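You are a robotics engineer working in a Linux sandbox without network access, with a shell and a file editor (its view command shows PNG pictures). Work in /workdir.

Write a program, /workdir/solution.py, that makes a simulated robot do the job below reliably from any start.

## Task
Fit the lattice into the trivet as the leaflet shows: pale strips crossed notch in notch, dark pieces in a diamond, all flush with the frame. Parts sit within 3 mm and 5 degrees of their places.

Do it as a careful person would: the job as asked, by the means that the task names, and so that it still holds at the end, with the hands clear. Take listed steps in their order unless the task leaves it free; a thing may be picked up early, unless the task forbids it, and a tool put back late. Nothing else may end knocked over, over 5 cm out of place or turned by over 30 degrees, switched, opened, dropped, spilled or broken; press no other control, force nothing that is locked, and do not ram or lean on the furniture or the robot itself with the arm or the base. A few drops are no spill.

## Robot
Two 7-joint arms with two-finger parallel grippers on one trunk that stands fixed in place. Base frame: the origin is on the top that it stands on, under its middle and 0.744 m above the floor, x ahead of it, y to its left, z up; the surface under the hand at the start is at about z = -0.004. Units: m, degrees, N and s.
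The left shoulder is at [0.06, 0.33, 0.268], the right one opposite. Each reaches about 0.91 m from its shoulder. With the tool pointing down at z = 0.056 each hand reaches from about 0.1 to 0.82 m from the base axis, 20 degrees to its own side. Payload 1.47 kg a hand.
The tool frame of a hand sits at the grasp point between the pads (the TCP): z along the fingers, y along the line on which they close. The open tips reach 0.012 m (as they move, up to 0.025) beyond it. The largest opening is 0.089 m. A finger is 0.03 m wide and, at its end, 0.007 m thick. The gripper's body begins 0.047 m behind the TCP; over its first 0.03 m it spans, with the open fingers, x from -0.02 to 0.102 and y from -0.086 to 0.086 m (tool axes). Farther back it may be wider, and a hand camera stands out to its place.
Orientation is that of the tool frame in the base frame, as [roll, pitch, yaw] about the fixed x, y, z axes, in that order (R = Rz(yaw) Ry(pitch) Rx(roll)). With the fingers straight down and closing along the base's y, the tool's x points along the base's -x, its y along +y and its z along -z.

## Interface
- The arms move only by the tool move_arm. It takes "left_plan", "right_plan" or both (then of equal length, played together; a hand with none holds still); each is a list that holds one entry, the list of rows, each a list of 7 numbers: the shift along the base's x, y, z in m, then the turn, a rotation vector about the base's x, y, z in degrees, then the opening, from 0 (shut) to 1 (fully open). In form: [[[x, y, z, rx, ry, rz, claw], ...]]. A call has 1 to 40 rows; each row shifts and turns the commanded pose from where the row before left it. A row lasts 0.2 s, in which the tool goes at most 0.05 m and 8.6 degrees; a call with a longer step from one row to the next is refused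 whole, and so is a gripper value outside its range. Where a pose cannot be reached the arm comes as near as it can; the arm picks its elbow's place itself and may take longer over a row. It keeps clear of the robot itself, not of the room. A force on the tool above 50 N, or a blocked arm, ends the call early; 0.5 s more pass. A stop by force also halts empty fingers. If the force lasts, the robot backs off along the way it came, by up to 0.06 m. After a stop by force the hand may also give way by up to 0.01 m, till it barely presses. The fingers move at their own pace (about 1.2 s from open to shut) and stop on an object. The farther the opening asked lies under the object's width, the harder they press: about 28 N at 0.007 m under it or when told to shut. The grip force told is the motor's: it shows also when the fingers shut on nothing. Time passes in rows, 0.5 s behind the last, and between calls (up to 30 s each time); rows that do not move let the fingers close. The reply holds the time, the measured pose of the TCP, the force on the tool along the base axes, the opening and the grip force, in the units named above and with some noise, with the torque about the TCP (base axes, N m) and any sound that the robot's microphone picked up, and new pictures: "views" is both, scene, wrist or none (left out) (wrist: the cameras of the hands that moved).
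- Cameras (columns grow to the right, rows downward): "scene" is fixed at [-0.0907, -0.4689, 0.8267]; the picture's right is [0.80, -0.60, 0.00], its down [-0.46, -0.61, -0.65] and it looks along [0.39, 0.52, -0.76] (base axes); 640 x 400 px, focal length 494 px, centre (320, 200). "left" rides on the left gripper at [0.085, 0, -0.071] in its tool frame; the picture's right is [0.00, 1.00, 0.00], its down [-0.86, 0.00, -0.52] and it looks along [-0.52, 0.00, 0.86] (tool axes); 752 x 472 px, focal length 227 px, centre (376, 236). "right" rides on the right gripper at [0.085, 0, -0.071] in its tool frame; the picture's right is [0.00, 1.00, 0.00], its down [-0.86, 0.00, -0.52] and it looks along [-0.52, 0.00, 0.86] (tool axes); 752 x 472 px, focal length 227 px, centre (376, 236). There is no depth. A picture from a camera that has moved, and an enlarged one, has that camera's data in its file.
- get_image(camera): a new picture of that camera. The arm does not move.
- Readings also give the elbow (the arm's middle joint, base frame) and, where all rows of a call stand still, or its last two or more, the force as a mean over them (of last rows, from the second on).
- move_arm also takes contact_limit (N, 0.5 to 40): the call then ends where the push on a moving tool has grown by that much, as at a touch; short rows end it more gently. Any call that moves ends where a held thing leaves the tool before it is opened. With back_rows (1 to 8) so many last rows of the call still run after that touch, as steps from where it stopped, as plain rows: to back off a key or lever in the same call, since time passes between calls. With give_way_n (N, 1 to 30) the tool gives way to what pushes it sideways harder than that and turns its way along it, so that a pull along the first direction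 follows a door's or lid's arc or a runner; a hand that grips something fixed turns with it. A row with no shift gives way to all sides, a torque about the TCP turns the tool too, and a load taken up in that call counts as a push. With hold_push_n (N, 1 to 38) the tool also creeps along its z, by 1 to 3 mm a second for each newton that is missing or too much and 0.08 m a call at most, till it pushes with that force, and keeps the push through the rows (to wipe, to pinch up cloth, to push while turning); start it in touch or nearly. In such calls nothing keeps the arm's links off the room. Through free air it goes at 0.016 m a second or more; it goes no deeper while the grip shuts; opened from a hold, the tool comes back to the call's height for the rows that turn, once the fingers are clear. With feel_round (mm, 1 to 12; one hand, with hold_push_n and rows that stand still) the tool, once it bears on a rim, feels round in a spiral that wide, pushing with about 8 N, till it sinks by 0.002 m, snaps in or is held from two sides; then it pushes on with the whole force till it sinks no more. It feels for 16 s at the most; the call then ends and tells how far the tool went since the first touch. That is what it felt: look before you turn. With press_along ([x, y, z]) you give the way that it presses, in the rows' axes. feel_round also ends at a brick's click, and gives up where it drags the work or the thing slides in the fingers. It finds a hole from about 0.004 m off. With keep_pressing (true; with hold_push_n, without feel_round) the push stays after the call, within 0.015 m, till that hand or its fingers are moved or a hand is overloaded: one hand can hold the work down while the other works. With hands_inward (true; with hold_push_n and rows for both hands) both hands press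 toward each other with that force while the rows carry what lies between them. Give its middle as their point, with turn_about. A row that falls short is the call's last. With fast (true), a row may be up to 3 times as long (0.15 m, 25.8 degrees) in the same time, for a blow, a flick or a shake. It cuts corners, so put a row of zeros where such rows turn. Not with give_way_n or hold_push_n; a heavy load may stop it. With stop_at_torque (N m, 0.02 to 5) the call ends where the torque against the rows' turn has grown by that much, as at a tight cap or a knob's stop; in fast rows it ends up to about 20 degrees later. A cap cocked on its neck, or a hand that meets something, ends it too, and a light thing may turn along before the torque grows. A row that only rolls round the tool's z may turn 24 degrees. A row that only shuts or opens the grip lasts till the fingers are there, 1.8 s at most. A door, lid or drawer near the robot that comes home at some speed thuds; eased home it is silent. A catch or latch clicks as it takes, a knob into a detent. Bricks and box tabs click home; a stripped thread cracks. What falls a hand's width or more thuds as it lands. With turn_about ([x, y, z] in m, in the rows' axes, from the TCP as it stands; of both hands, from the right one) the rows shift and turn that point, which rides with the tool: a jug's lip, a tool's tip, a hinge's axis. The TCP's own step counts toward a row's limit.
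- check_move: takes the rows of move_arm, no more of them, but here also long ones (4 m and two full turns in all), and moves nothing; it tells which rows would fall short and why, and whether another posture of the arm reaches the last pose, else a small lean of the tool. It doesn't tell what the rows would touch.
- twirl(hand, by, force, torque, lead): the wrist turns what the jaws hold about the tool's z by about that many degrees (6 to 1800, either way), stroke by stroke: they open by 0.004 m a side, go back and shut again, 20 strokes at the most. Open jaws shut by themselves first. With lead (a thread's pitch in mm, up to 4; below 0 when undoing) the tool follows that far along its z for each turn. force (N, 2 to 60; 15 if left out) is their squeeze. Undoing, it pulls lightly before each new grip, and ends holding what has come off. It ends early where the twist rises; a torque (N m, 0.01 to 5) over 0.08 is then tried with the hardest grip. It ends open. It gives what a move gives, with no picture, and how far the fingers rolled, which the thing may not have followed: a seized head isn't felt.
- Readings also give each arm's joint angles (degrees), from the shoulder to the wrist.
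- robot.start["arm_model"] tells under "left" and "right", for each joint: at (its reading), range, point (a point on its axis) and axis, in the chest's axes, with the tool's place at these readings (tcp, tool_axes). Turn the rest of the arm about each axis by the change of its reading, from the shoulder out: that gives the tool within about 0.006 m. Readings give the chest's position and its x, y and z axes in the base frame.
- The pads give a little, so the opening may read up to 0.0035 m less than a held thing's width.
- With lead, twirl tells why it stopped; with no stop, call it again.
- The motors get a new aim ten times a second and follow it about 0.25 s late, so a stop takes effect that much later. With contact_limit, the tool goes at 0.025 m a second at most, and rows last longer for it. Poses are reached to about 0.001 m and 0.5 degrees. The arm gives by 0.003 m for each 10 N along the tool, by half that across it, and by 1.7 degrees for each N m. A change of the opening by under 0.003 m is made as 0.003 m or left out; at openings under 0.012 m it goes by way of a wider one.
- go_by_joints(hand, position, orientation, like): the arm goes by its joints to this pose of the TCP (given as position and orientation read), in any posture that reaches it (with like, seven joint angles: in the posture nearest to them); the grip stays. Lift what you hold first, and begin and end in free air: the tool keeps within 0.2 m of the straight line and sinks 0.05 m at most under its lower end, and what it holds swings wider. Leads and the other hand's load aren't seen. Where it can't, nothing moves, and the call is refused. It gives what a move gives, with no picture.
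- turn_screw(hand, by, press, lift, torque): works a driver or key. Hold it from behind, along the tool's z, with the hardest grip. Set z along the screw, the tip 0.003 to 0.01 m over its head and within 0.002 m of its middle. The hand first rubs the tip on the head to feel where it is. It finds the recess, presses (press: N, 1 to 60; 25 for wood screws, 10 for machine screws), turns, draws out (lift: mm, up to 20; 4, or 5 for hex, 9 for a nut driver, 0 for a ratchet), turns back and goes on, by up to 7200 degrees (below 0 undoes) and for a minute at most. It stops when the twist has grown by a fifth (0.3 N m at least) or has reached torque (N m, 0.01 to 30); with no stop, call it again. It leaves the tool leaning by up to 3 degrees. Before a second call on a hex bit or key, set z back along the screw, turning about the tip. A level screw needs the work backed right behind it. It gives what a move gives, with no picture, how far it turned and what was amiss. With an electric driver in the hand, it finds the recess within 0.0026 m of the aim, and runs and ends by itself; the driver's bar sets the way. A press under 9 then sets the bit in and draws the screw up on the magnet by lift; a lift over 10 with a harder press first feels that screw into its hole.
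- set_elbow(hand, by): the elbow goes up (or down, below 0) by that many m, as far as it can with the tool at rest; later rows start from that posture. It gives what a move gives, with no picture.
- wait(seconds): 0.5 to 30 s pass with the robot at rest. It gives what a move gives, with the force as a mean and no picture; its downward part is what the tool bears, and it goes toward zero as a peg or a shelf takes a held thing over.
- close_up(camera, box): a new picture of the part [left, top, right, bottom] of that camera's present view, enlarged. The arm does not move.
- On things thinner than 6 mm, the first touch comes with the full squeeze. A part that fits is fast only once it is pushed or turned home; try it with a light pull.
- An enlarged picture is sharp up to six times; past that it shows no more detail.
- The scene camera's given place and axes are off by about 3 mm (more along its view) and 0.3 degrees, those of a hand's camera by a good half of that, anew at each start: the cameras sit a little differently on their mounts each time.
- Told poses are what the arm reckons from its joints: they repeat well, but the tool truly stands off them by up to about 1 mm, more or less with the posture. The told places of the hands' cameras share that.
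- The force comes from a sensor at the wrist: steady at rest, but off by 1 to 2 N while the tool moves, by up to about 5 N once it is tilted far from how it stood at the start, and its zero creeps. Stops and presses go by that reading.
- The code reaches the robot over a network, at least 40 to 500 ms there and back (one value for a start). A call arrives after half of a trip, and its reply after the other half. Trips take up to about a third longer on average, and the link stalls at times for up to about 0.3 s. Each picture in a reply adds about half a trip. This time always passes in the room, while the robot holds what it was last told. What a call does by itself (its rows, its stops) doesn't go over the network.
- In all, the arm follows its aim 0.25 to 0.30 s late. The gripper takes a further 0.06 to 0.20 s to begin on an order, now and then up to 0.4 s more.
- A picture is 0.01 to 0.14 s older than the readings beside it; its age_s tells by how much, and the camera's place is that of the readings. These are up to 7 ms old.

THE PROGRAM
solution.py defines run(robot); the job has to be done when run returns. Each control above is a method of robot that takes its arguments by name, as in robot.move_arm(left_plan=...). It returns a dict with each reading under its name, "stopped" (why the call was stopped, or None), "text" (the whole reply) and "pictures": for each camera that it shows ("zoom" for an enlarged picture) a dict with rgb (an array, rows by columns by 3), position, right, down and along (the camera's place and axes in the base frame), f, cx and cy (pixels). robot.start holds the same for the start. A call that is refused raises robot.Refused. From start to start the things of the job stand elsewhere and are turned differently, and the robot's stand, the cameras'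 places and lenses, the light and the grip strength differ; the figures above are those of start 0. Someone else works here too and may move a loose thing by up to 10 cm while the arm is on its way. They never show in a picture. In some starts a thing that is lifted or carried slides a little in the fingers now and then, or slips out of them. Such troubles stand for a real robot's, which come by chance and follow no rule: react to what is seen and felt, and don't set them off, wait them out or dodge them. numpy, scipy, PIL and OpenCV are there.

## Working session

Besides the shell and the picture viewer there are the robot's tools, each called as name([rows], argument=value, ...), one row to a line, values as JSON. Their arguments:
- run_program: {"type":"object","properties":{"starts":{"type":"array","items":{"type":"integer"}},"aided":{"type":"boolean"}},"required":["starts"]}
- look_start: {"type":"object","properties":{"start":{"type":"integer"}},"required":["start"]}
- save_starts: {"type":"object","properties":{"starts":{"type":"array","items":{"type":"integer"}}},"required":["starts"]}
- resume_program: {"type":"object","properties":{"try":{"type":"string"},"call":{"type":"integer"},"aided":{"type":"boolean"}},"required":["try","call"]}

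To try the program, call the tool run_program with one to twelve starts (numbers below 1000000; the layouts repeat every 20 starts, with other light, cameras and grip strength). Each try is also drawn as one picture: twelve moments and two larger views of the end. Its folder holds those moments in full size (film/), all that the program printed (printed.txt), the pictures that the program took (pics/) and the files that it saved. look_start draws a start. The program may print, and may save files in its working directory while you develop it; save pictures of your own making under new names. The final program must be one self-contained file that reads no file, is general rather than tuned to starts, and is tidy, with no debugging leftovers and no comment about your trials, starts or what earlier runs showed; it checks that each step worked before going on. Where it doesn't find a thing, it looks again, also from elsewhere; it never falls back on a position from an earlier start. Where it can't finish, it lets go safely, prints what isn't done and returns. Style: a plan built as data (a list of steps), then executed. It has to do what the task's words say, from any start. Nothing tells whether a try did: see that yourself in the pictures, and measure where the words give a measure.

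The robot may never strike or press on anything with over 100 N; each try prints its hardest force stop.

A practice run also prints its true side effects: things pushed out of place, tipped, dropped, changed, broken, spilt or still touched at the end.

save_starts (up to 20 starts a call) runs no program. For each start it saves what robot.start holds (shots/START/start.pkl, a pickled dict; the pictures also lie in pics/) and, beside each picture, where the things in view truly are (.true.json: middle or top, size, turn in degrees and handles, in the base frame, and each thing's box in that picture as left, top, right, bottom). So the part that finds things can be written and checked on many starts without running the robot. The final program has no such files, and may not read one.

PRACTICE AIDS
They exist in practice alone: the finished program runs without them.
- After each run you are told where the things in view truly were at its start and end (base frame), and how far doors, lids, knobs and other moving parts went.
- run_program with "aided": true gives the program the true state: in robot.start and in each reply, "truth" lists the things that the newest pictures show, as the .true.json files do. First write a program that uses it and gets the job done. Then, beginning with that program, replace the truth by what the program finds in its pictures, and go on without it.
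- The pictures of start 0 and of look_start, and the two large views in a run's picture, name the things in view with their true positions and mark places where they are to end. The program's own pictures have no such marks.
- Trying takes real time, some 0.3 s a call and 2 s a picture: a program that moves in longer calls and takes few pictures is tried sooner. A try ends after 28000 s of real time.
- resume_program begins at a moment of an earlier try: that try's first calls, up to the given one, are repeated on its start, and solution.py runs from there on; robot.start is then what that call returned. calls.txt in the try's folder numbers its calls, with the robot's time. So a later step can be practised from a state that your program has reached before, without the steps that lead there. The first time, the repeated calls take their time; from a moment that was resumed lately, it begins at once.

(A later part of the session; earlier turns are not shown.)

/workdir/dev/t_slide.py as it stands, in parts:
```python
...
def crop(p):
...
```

View /tmp/s60.png

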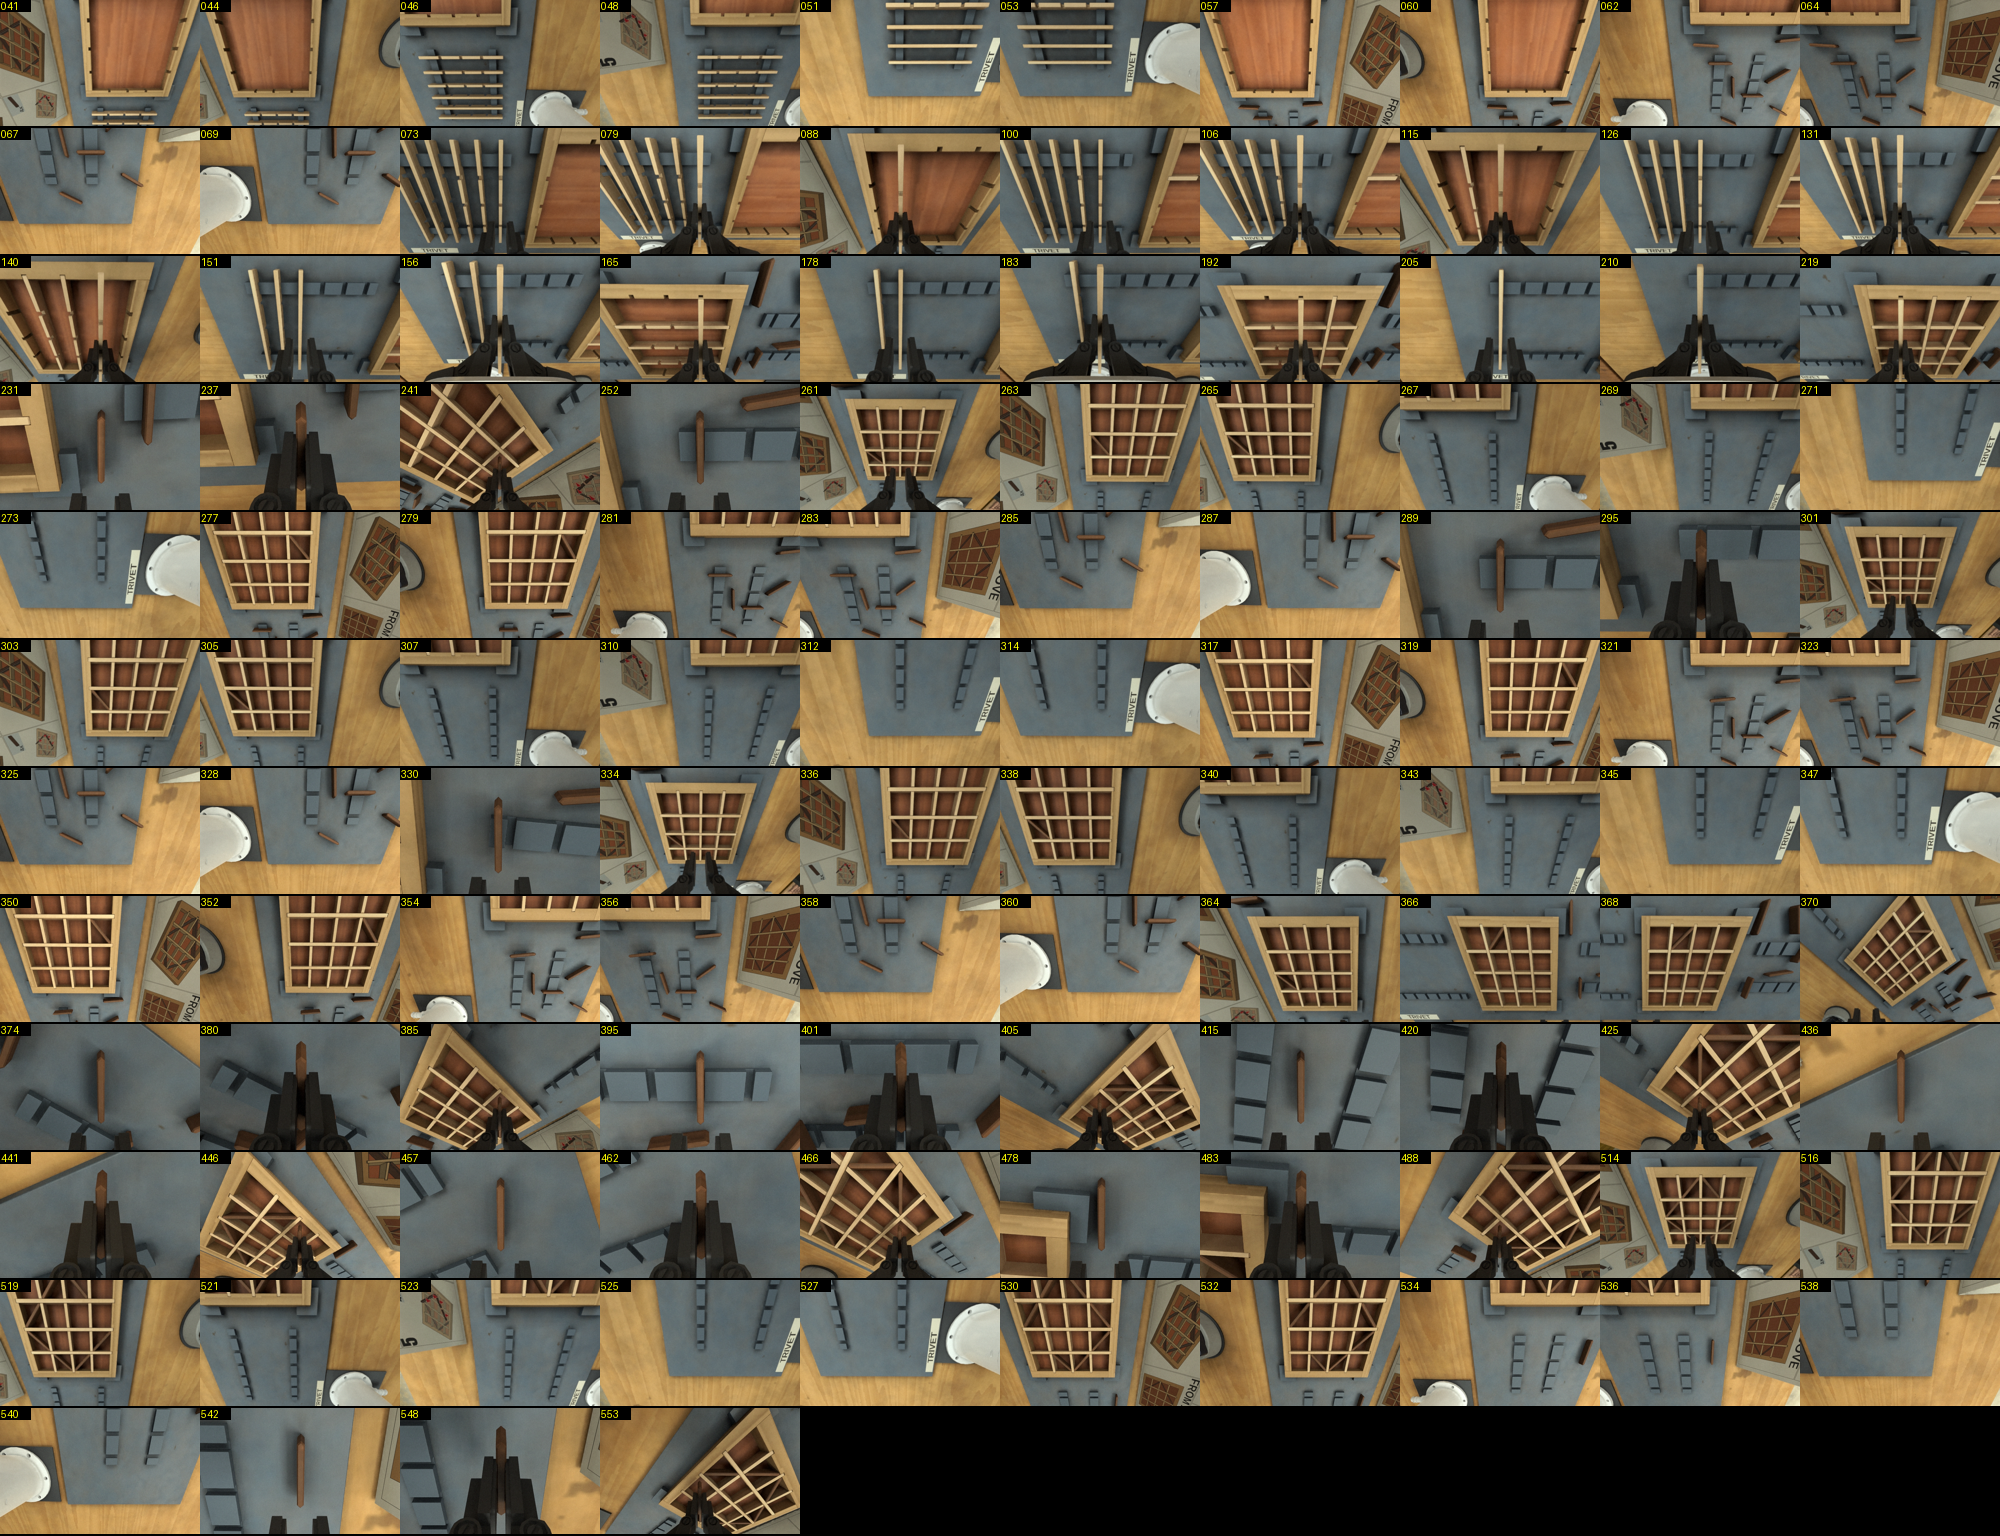

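View /tmp/s74.png

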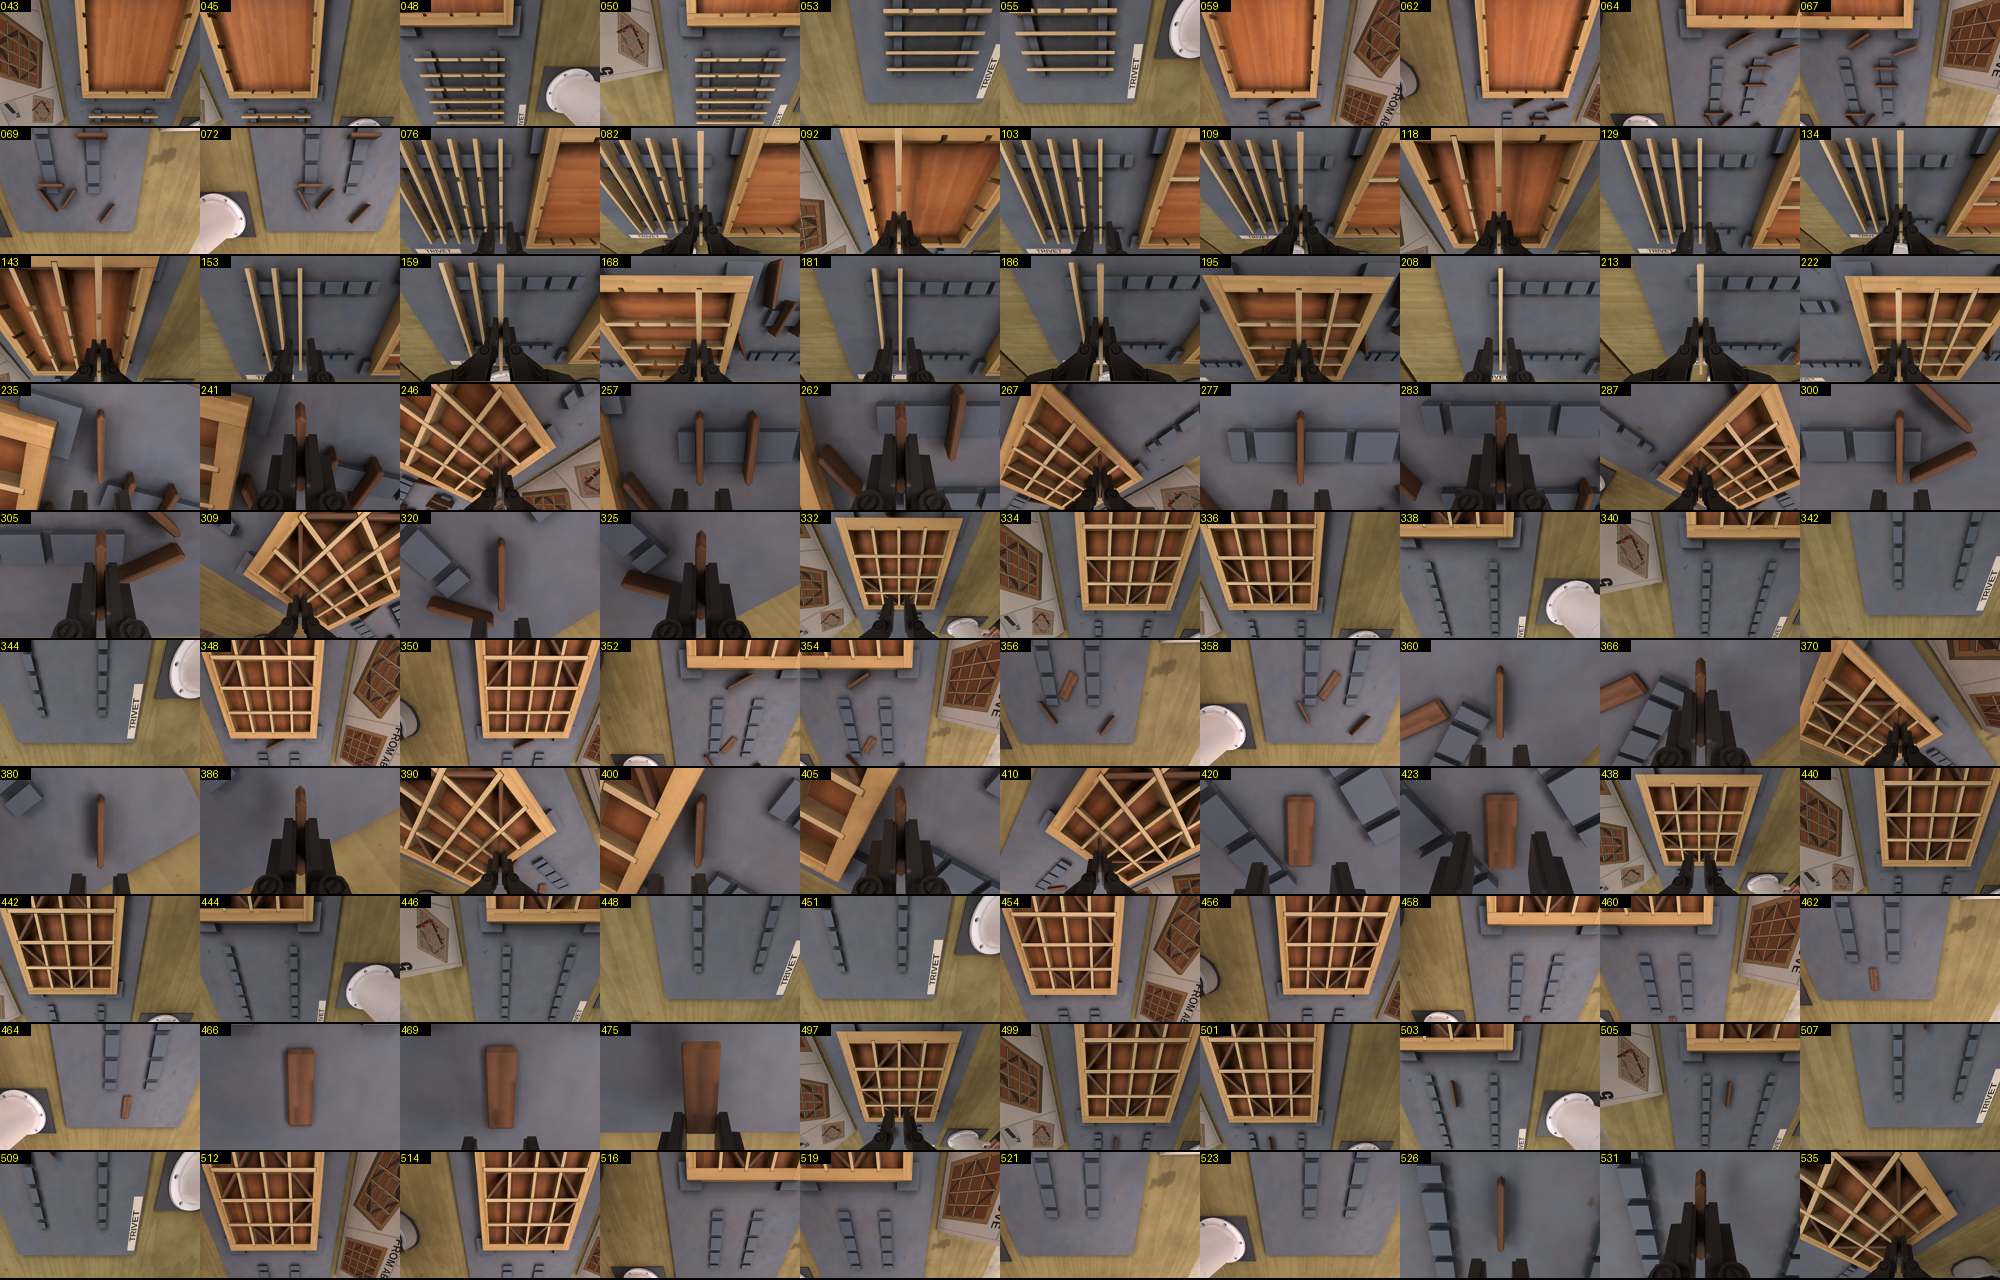

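View /tmp/s76.png

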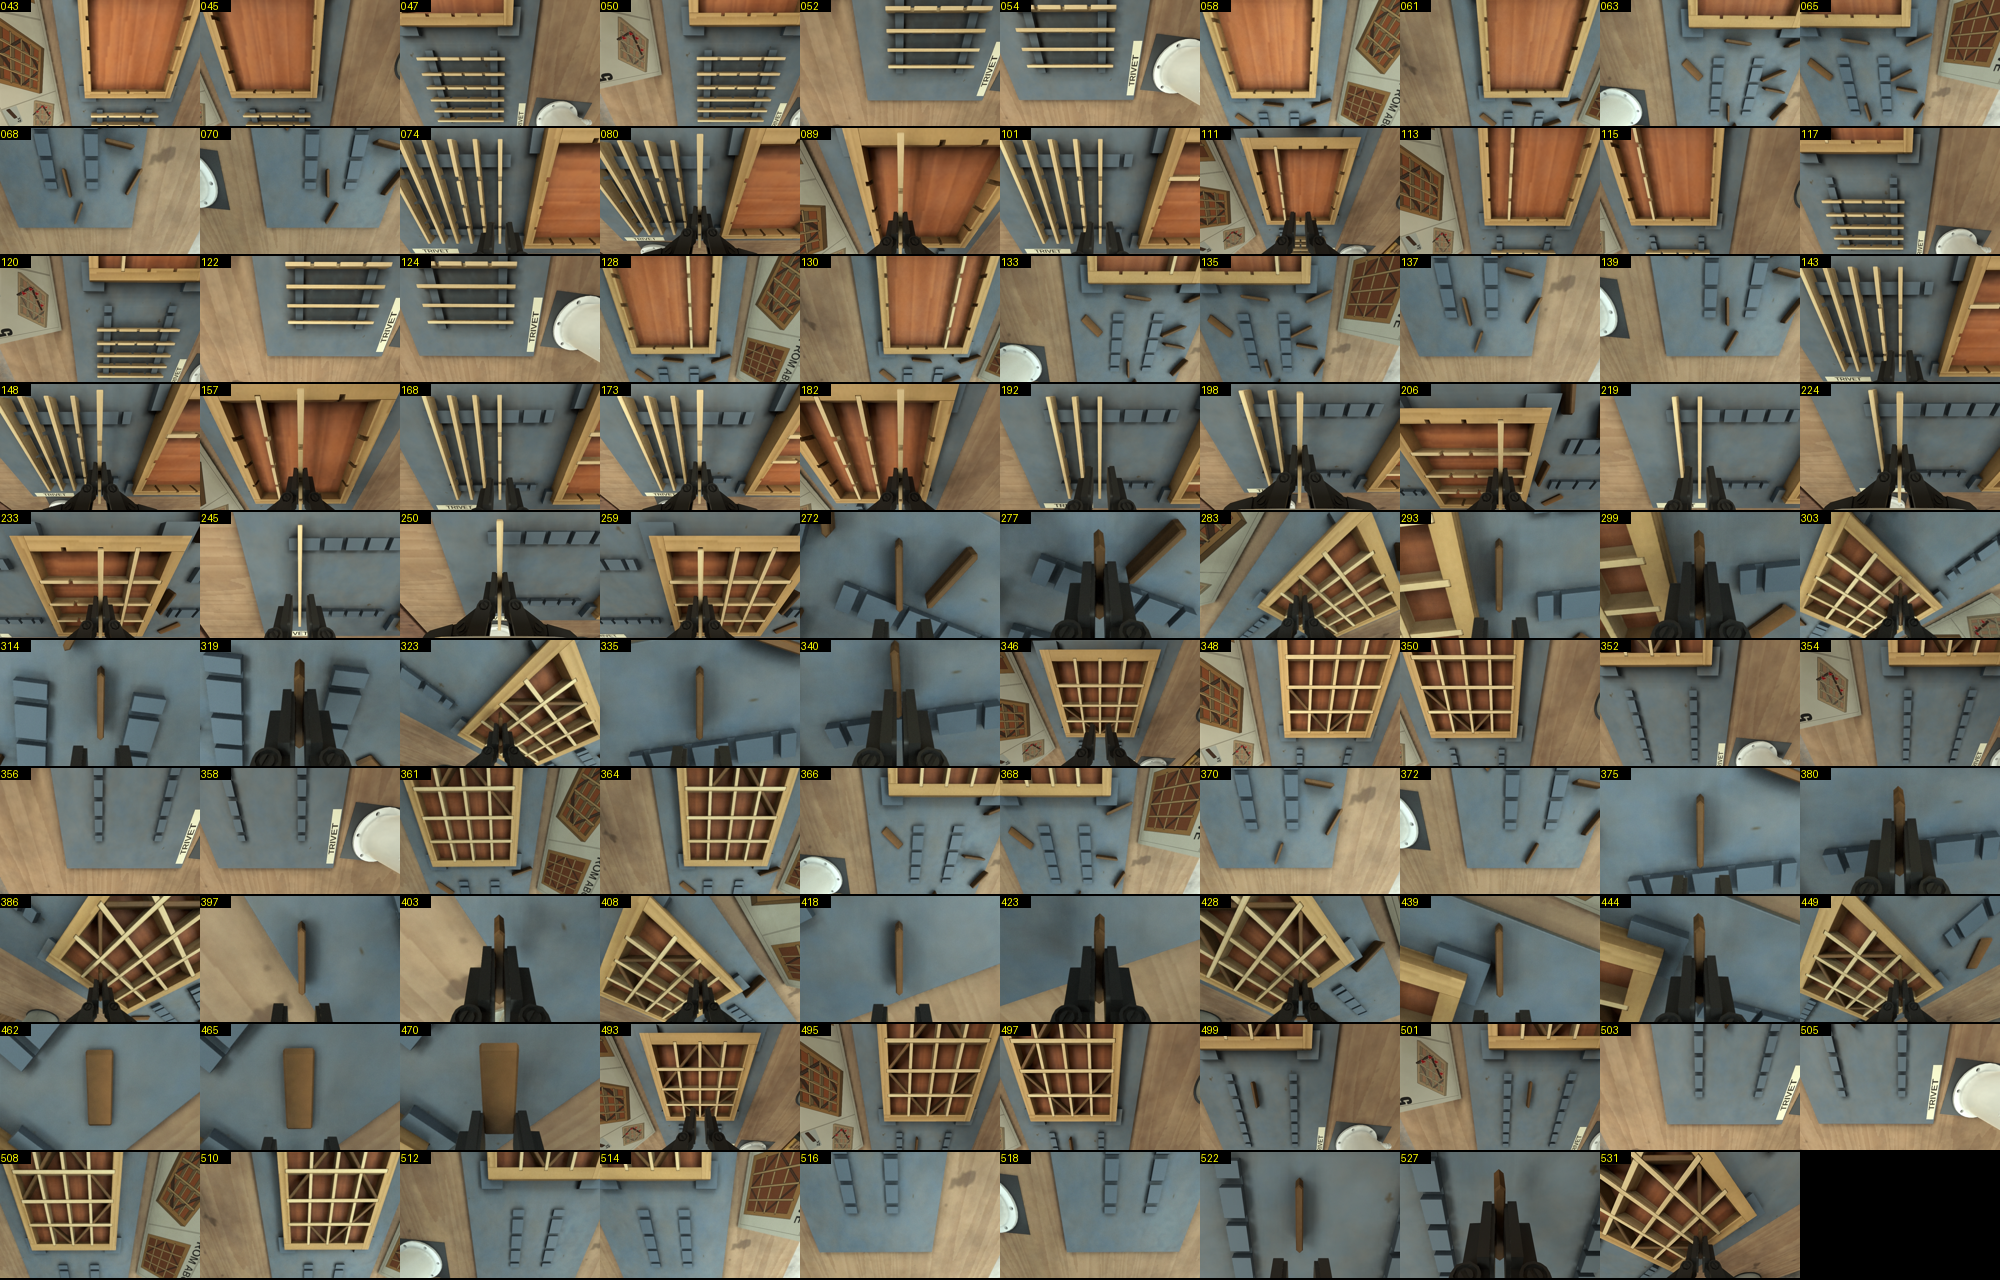

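View /tmp/s64.png

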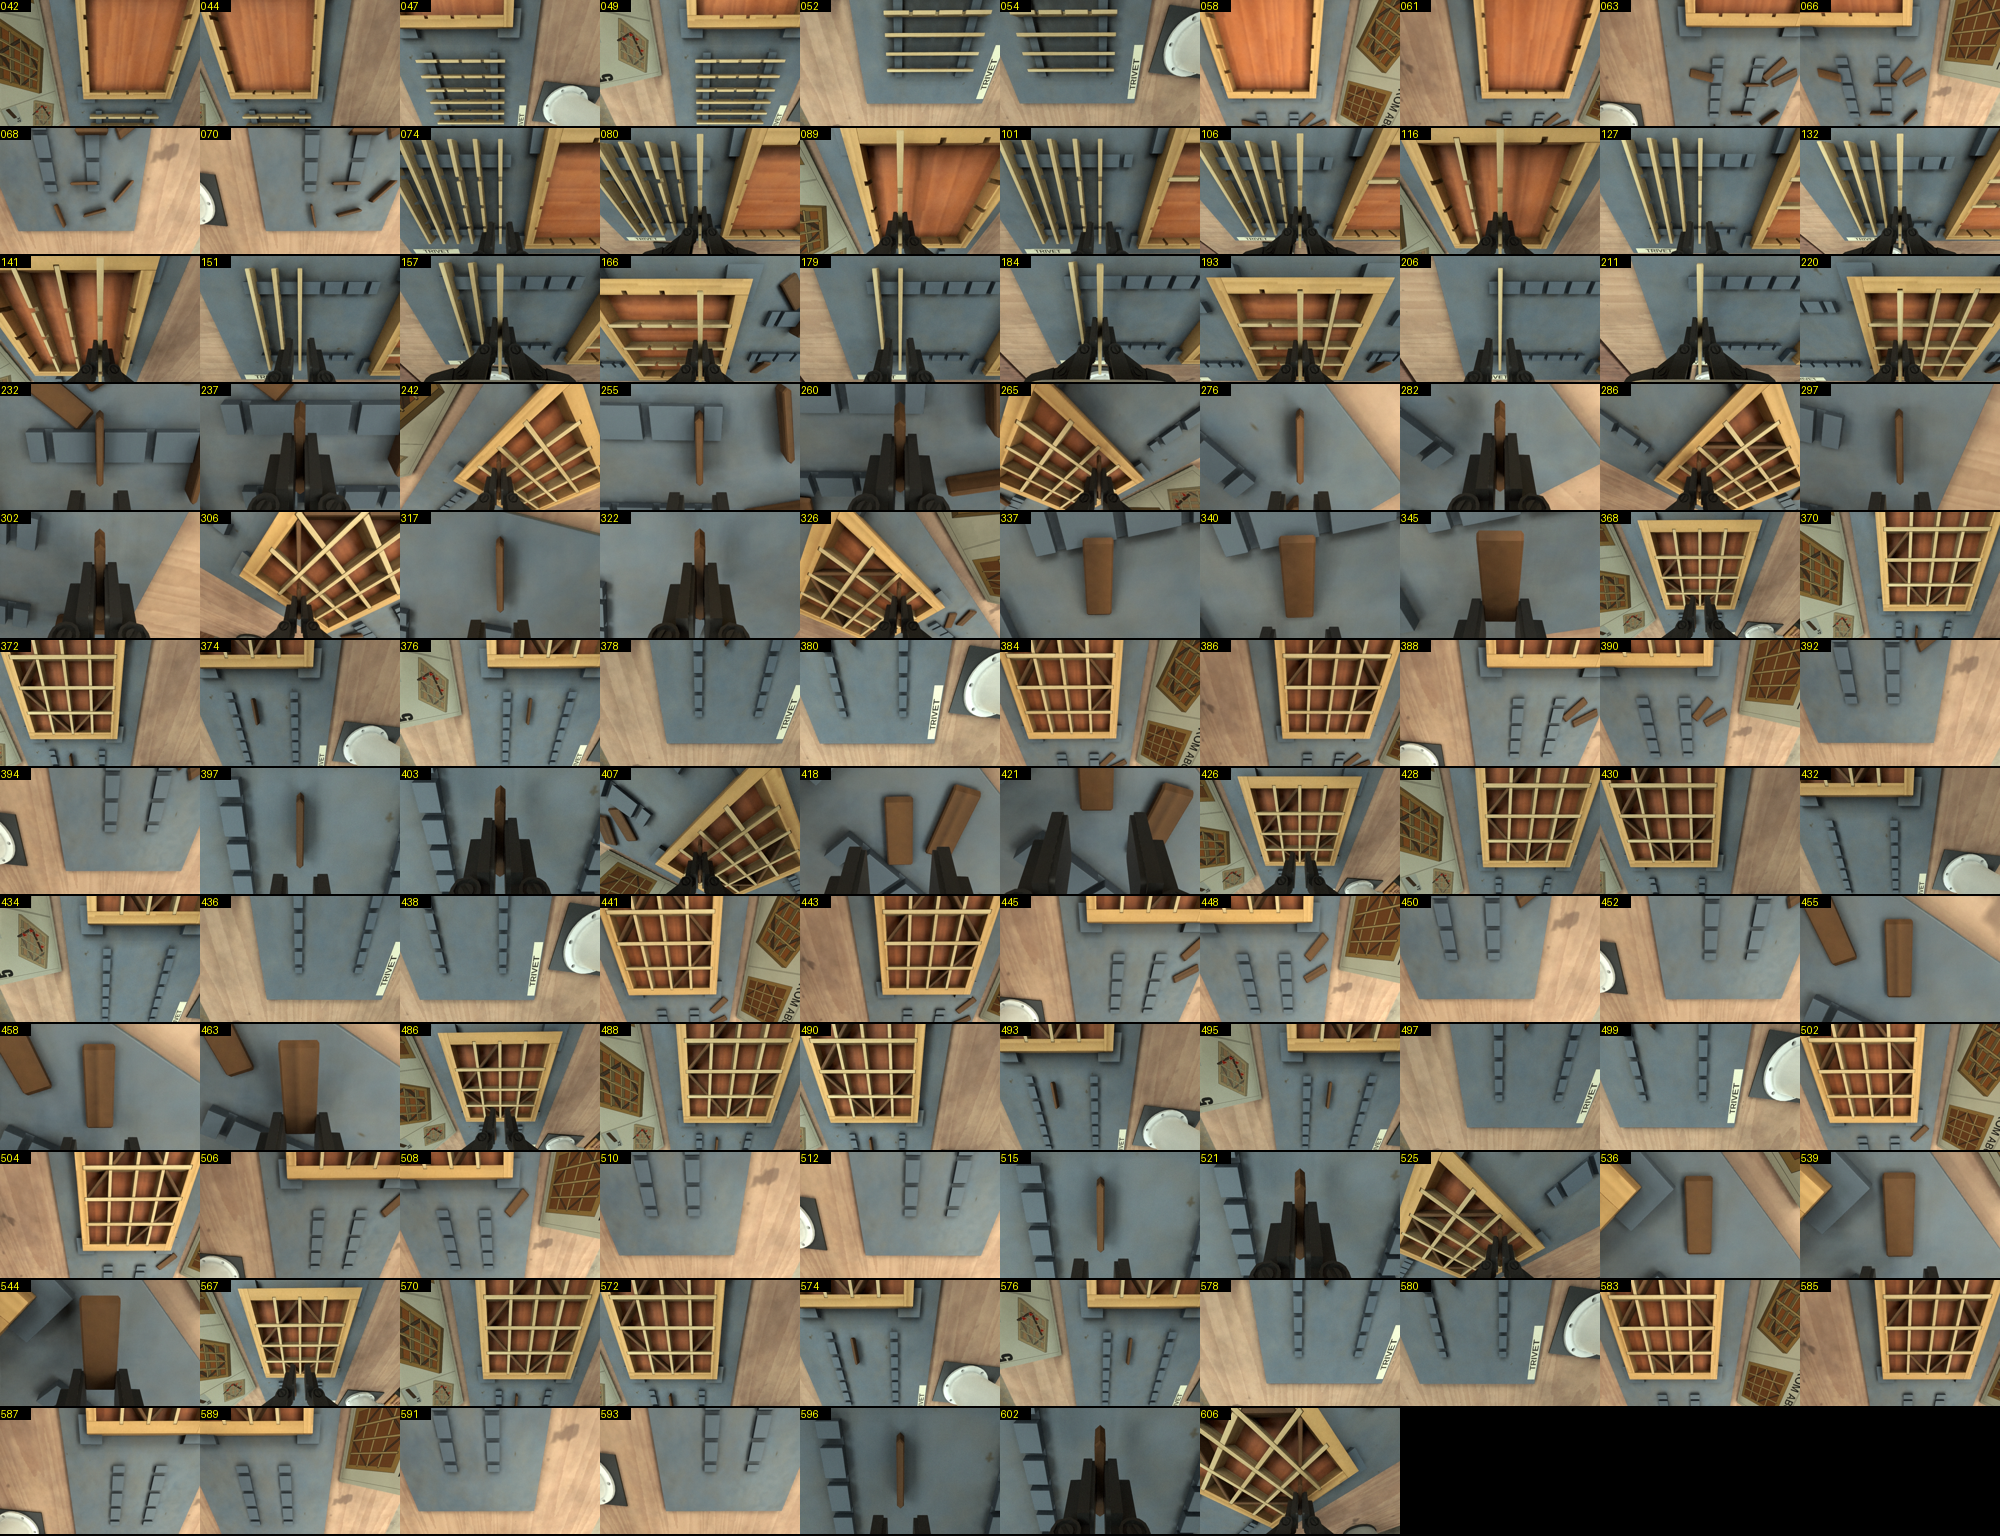

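View /tmp/s67.png

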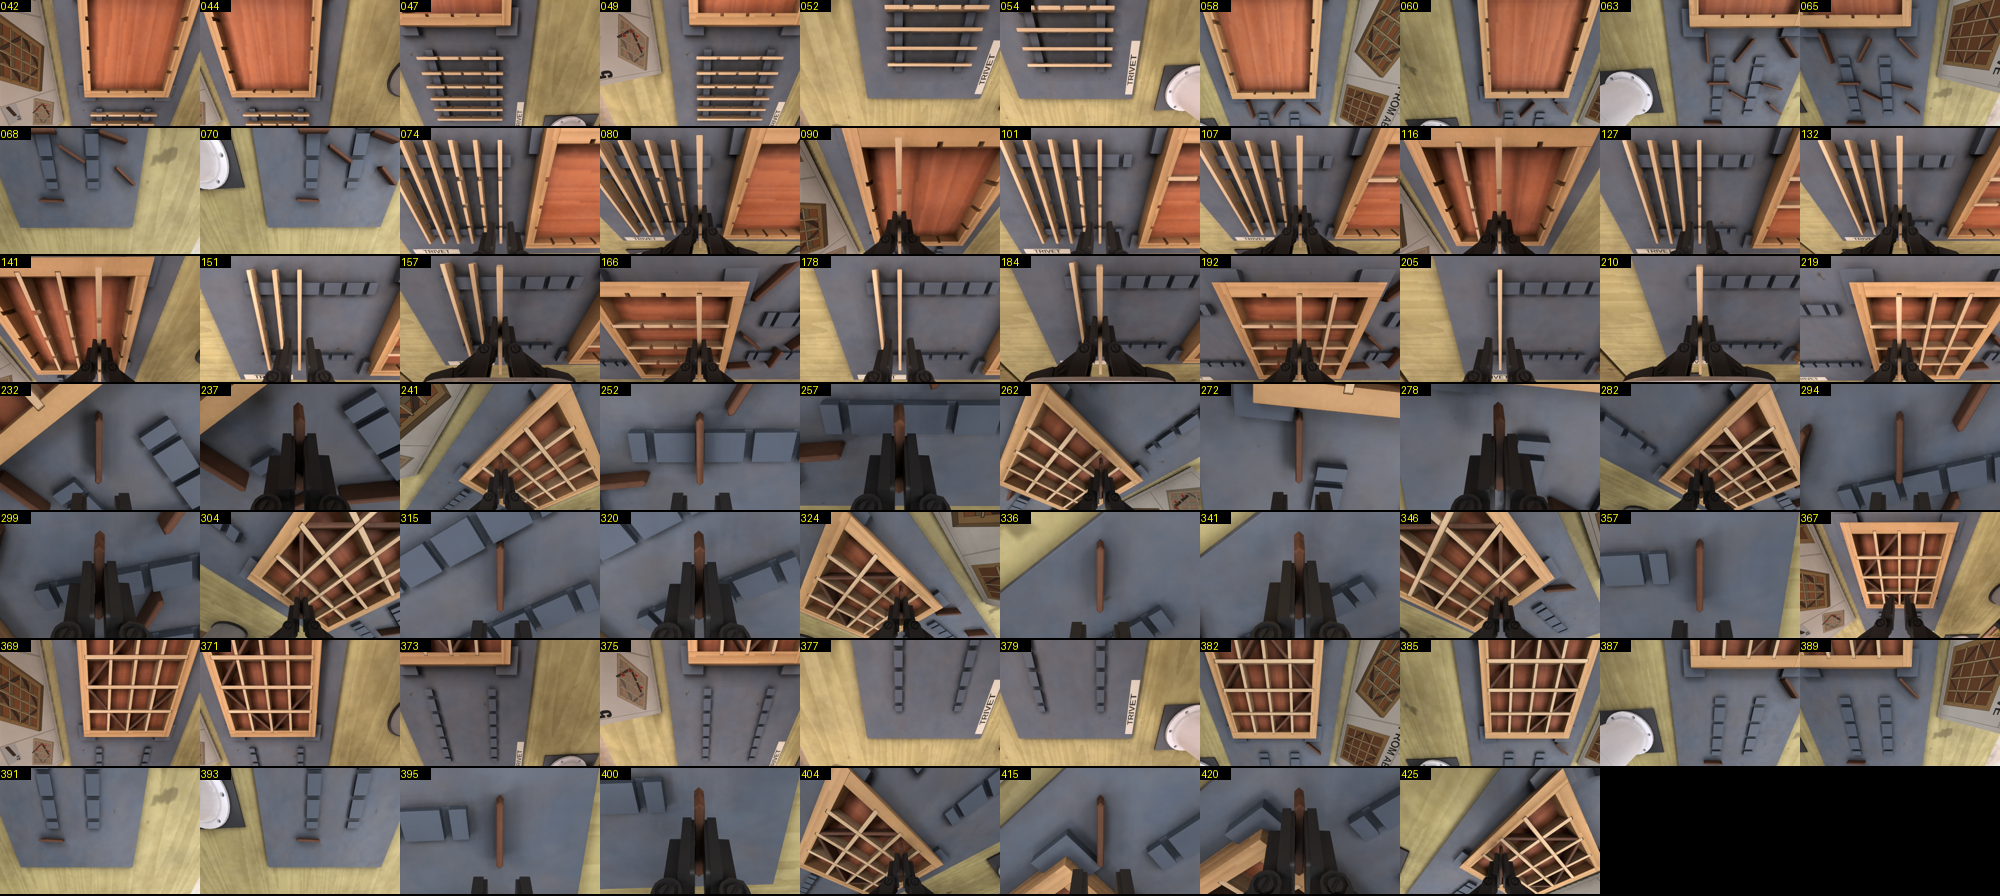

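View /tmp/s69.png

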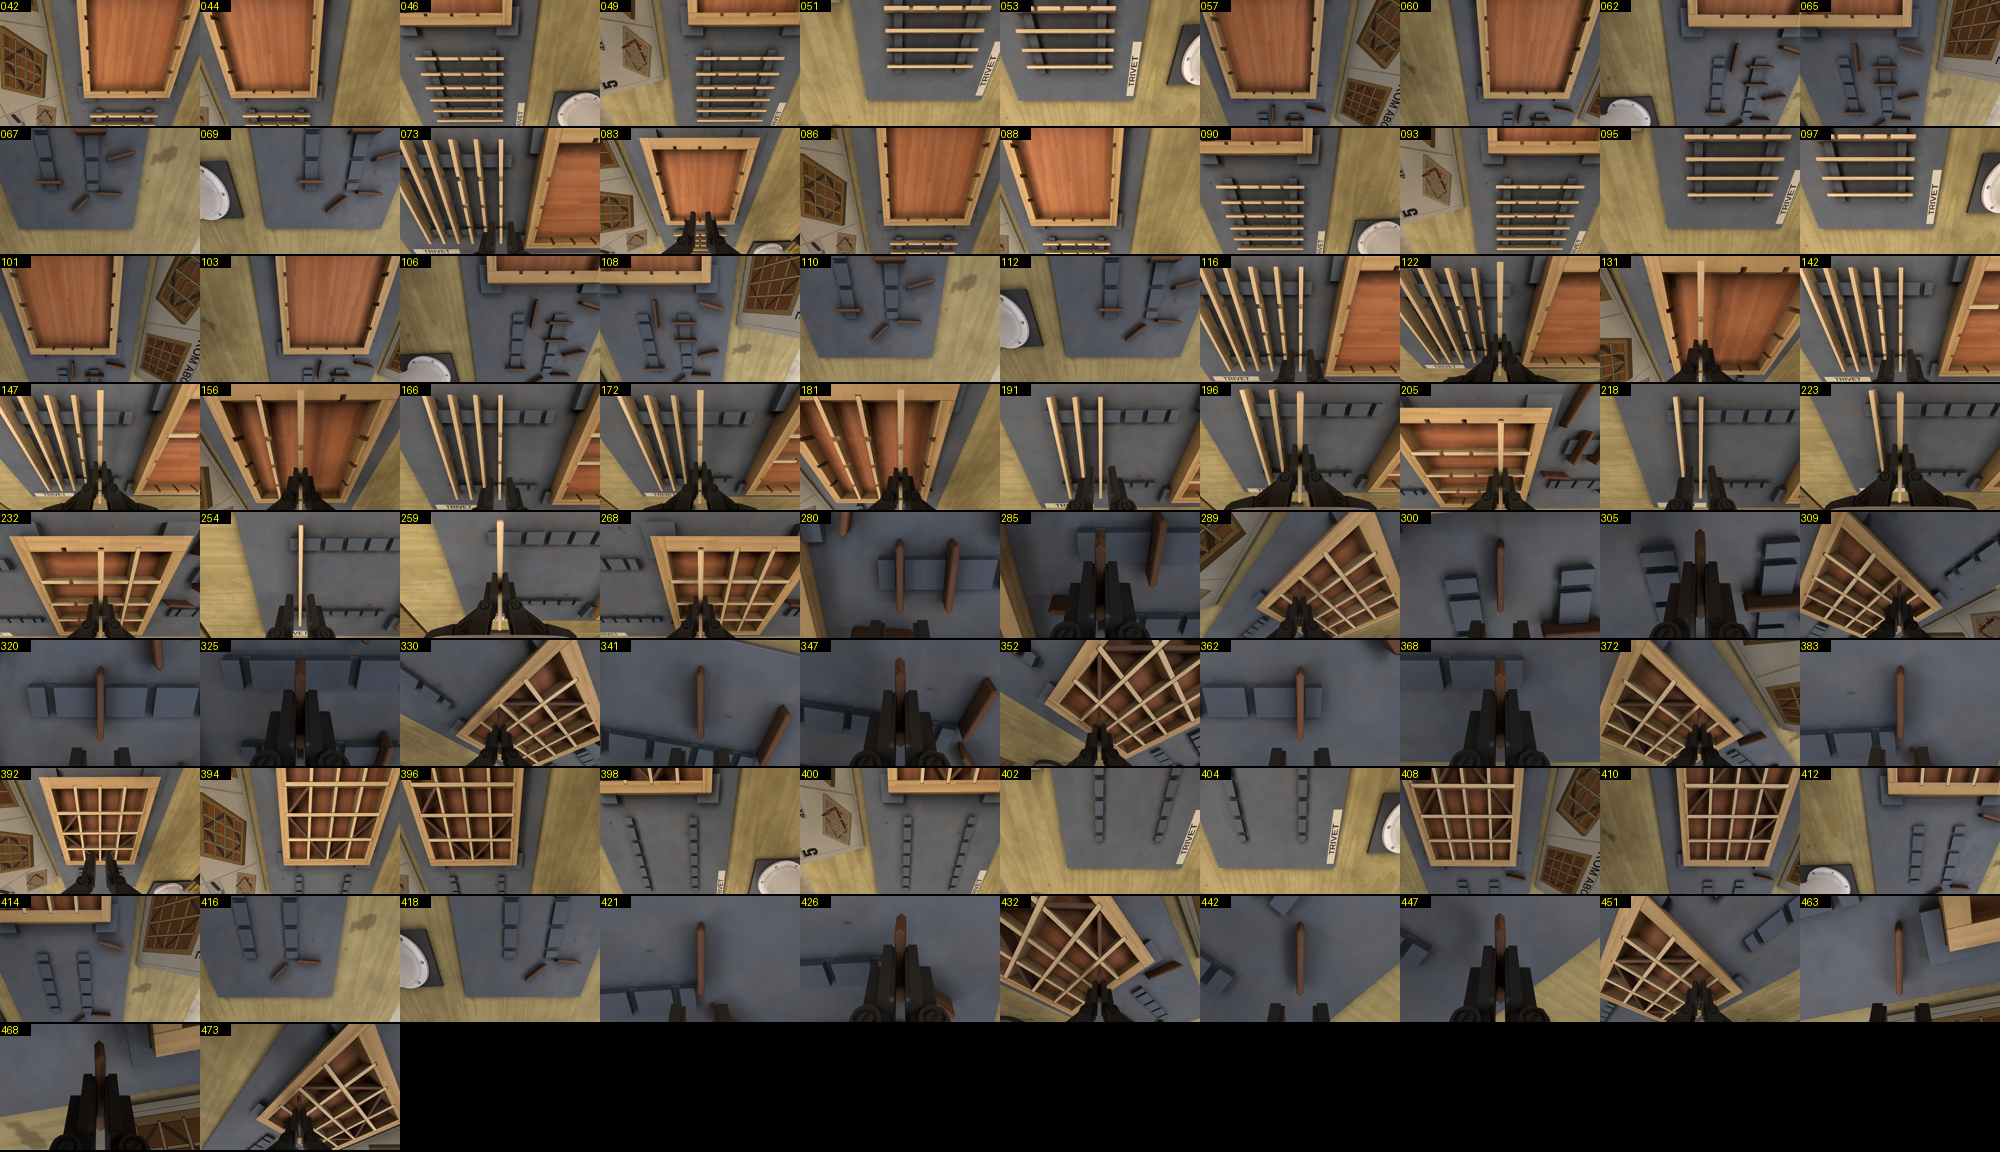

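View /tmp/s72.png

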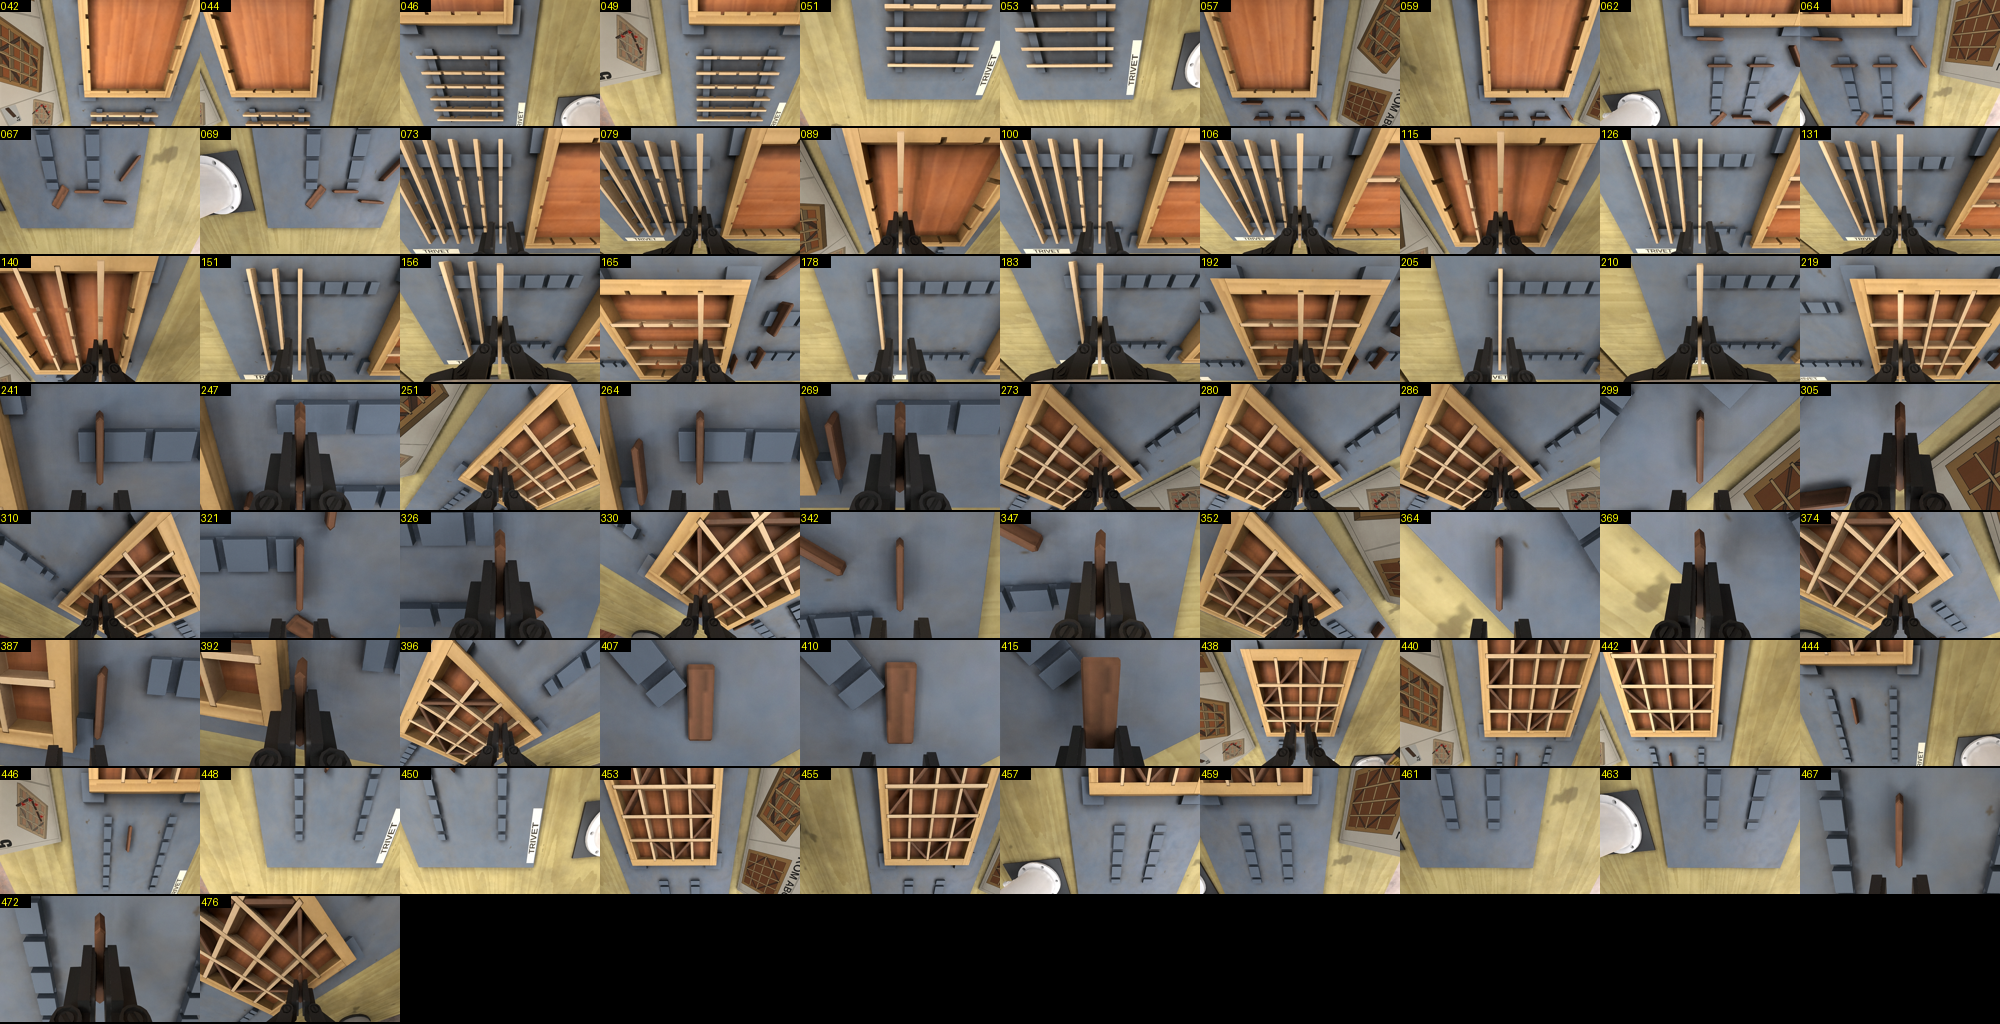

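View /tmp/s68a.png

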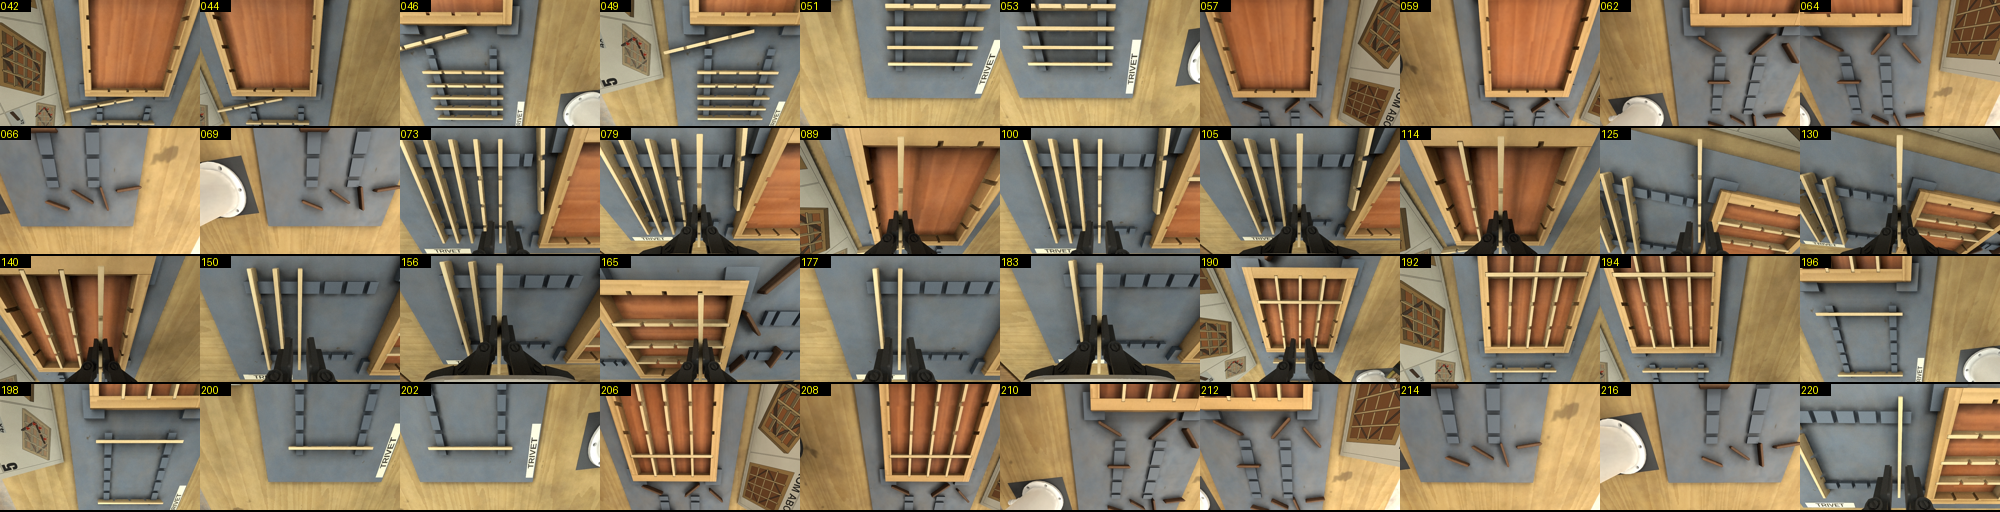

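```bash
cd /workdir && python3 - <<'EOF'
from PIL import Image,ImageDraw
import numpy as np
for name,starts in (('a',range(70,74)),('b',range(74,77)),('c',range(77,80))):
    ims=[]
    for s in starts:
        im=Image.open(f'runs/038_start{s}/film.png').convert('RGB').crop((0,600,640,1000))
        a=np.array(im).astype(int); m=(a[...,0]>225)&(a[...,1]>225)&(a[...,2]<40)
        ys,xs=np.nonzero(m)
        if len(ys): im=im.crop((0,max(ys.min()-8,0),640,min(ys.max()+8,400)))
        im=im.resize((im.width*5//2,im.height*5//2),Image.LANCZOS)
        d=ImageDraw.Draw(im); d.rectangle((0,0,50,14),fill='black'); d.text((2,1),f'start {s}',fill='white')
        ims.append(im)
    S=Image.new('RGB',(1600,sum(i.height+6 for i in ims))); y=0
    for i in ims: S.paste(i,(0,y)); y+=i.height+6
    S.save(f'/tmp/end_{name}.png'); print(S.size)
EOF
```

```text
(1600, 1322)
(1600, 1269)
(1600, 924)
```

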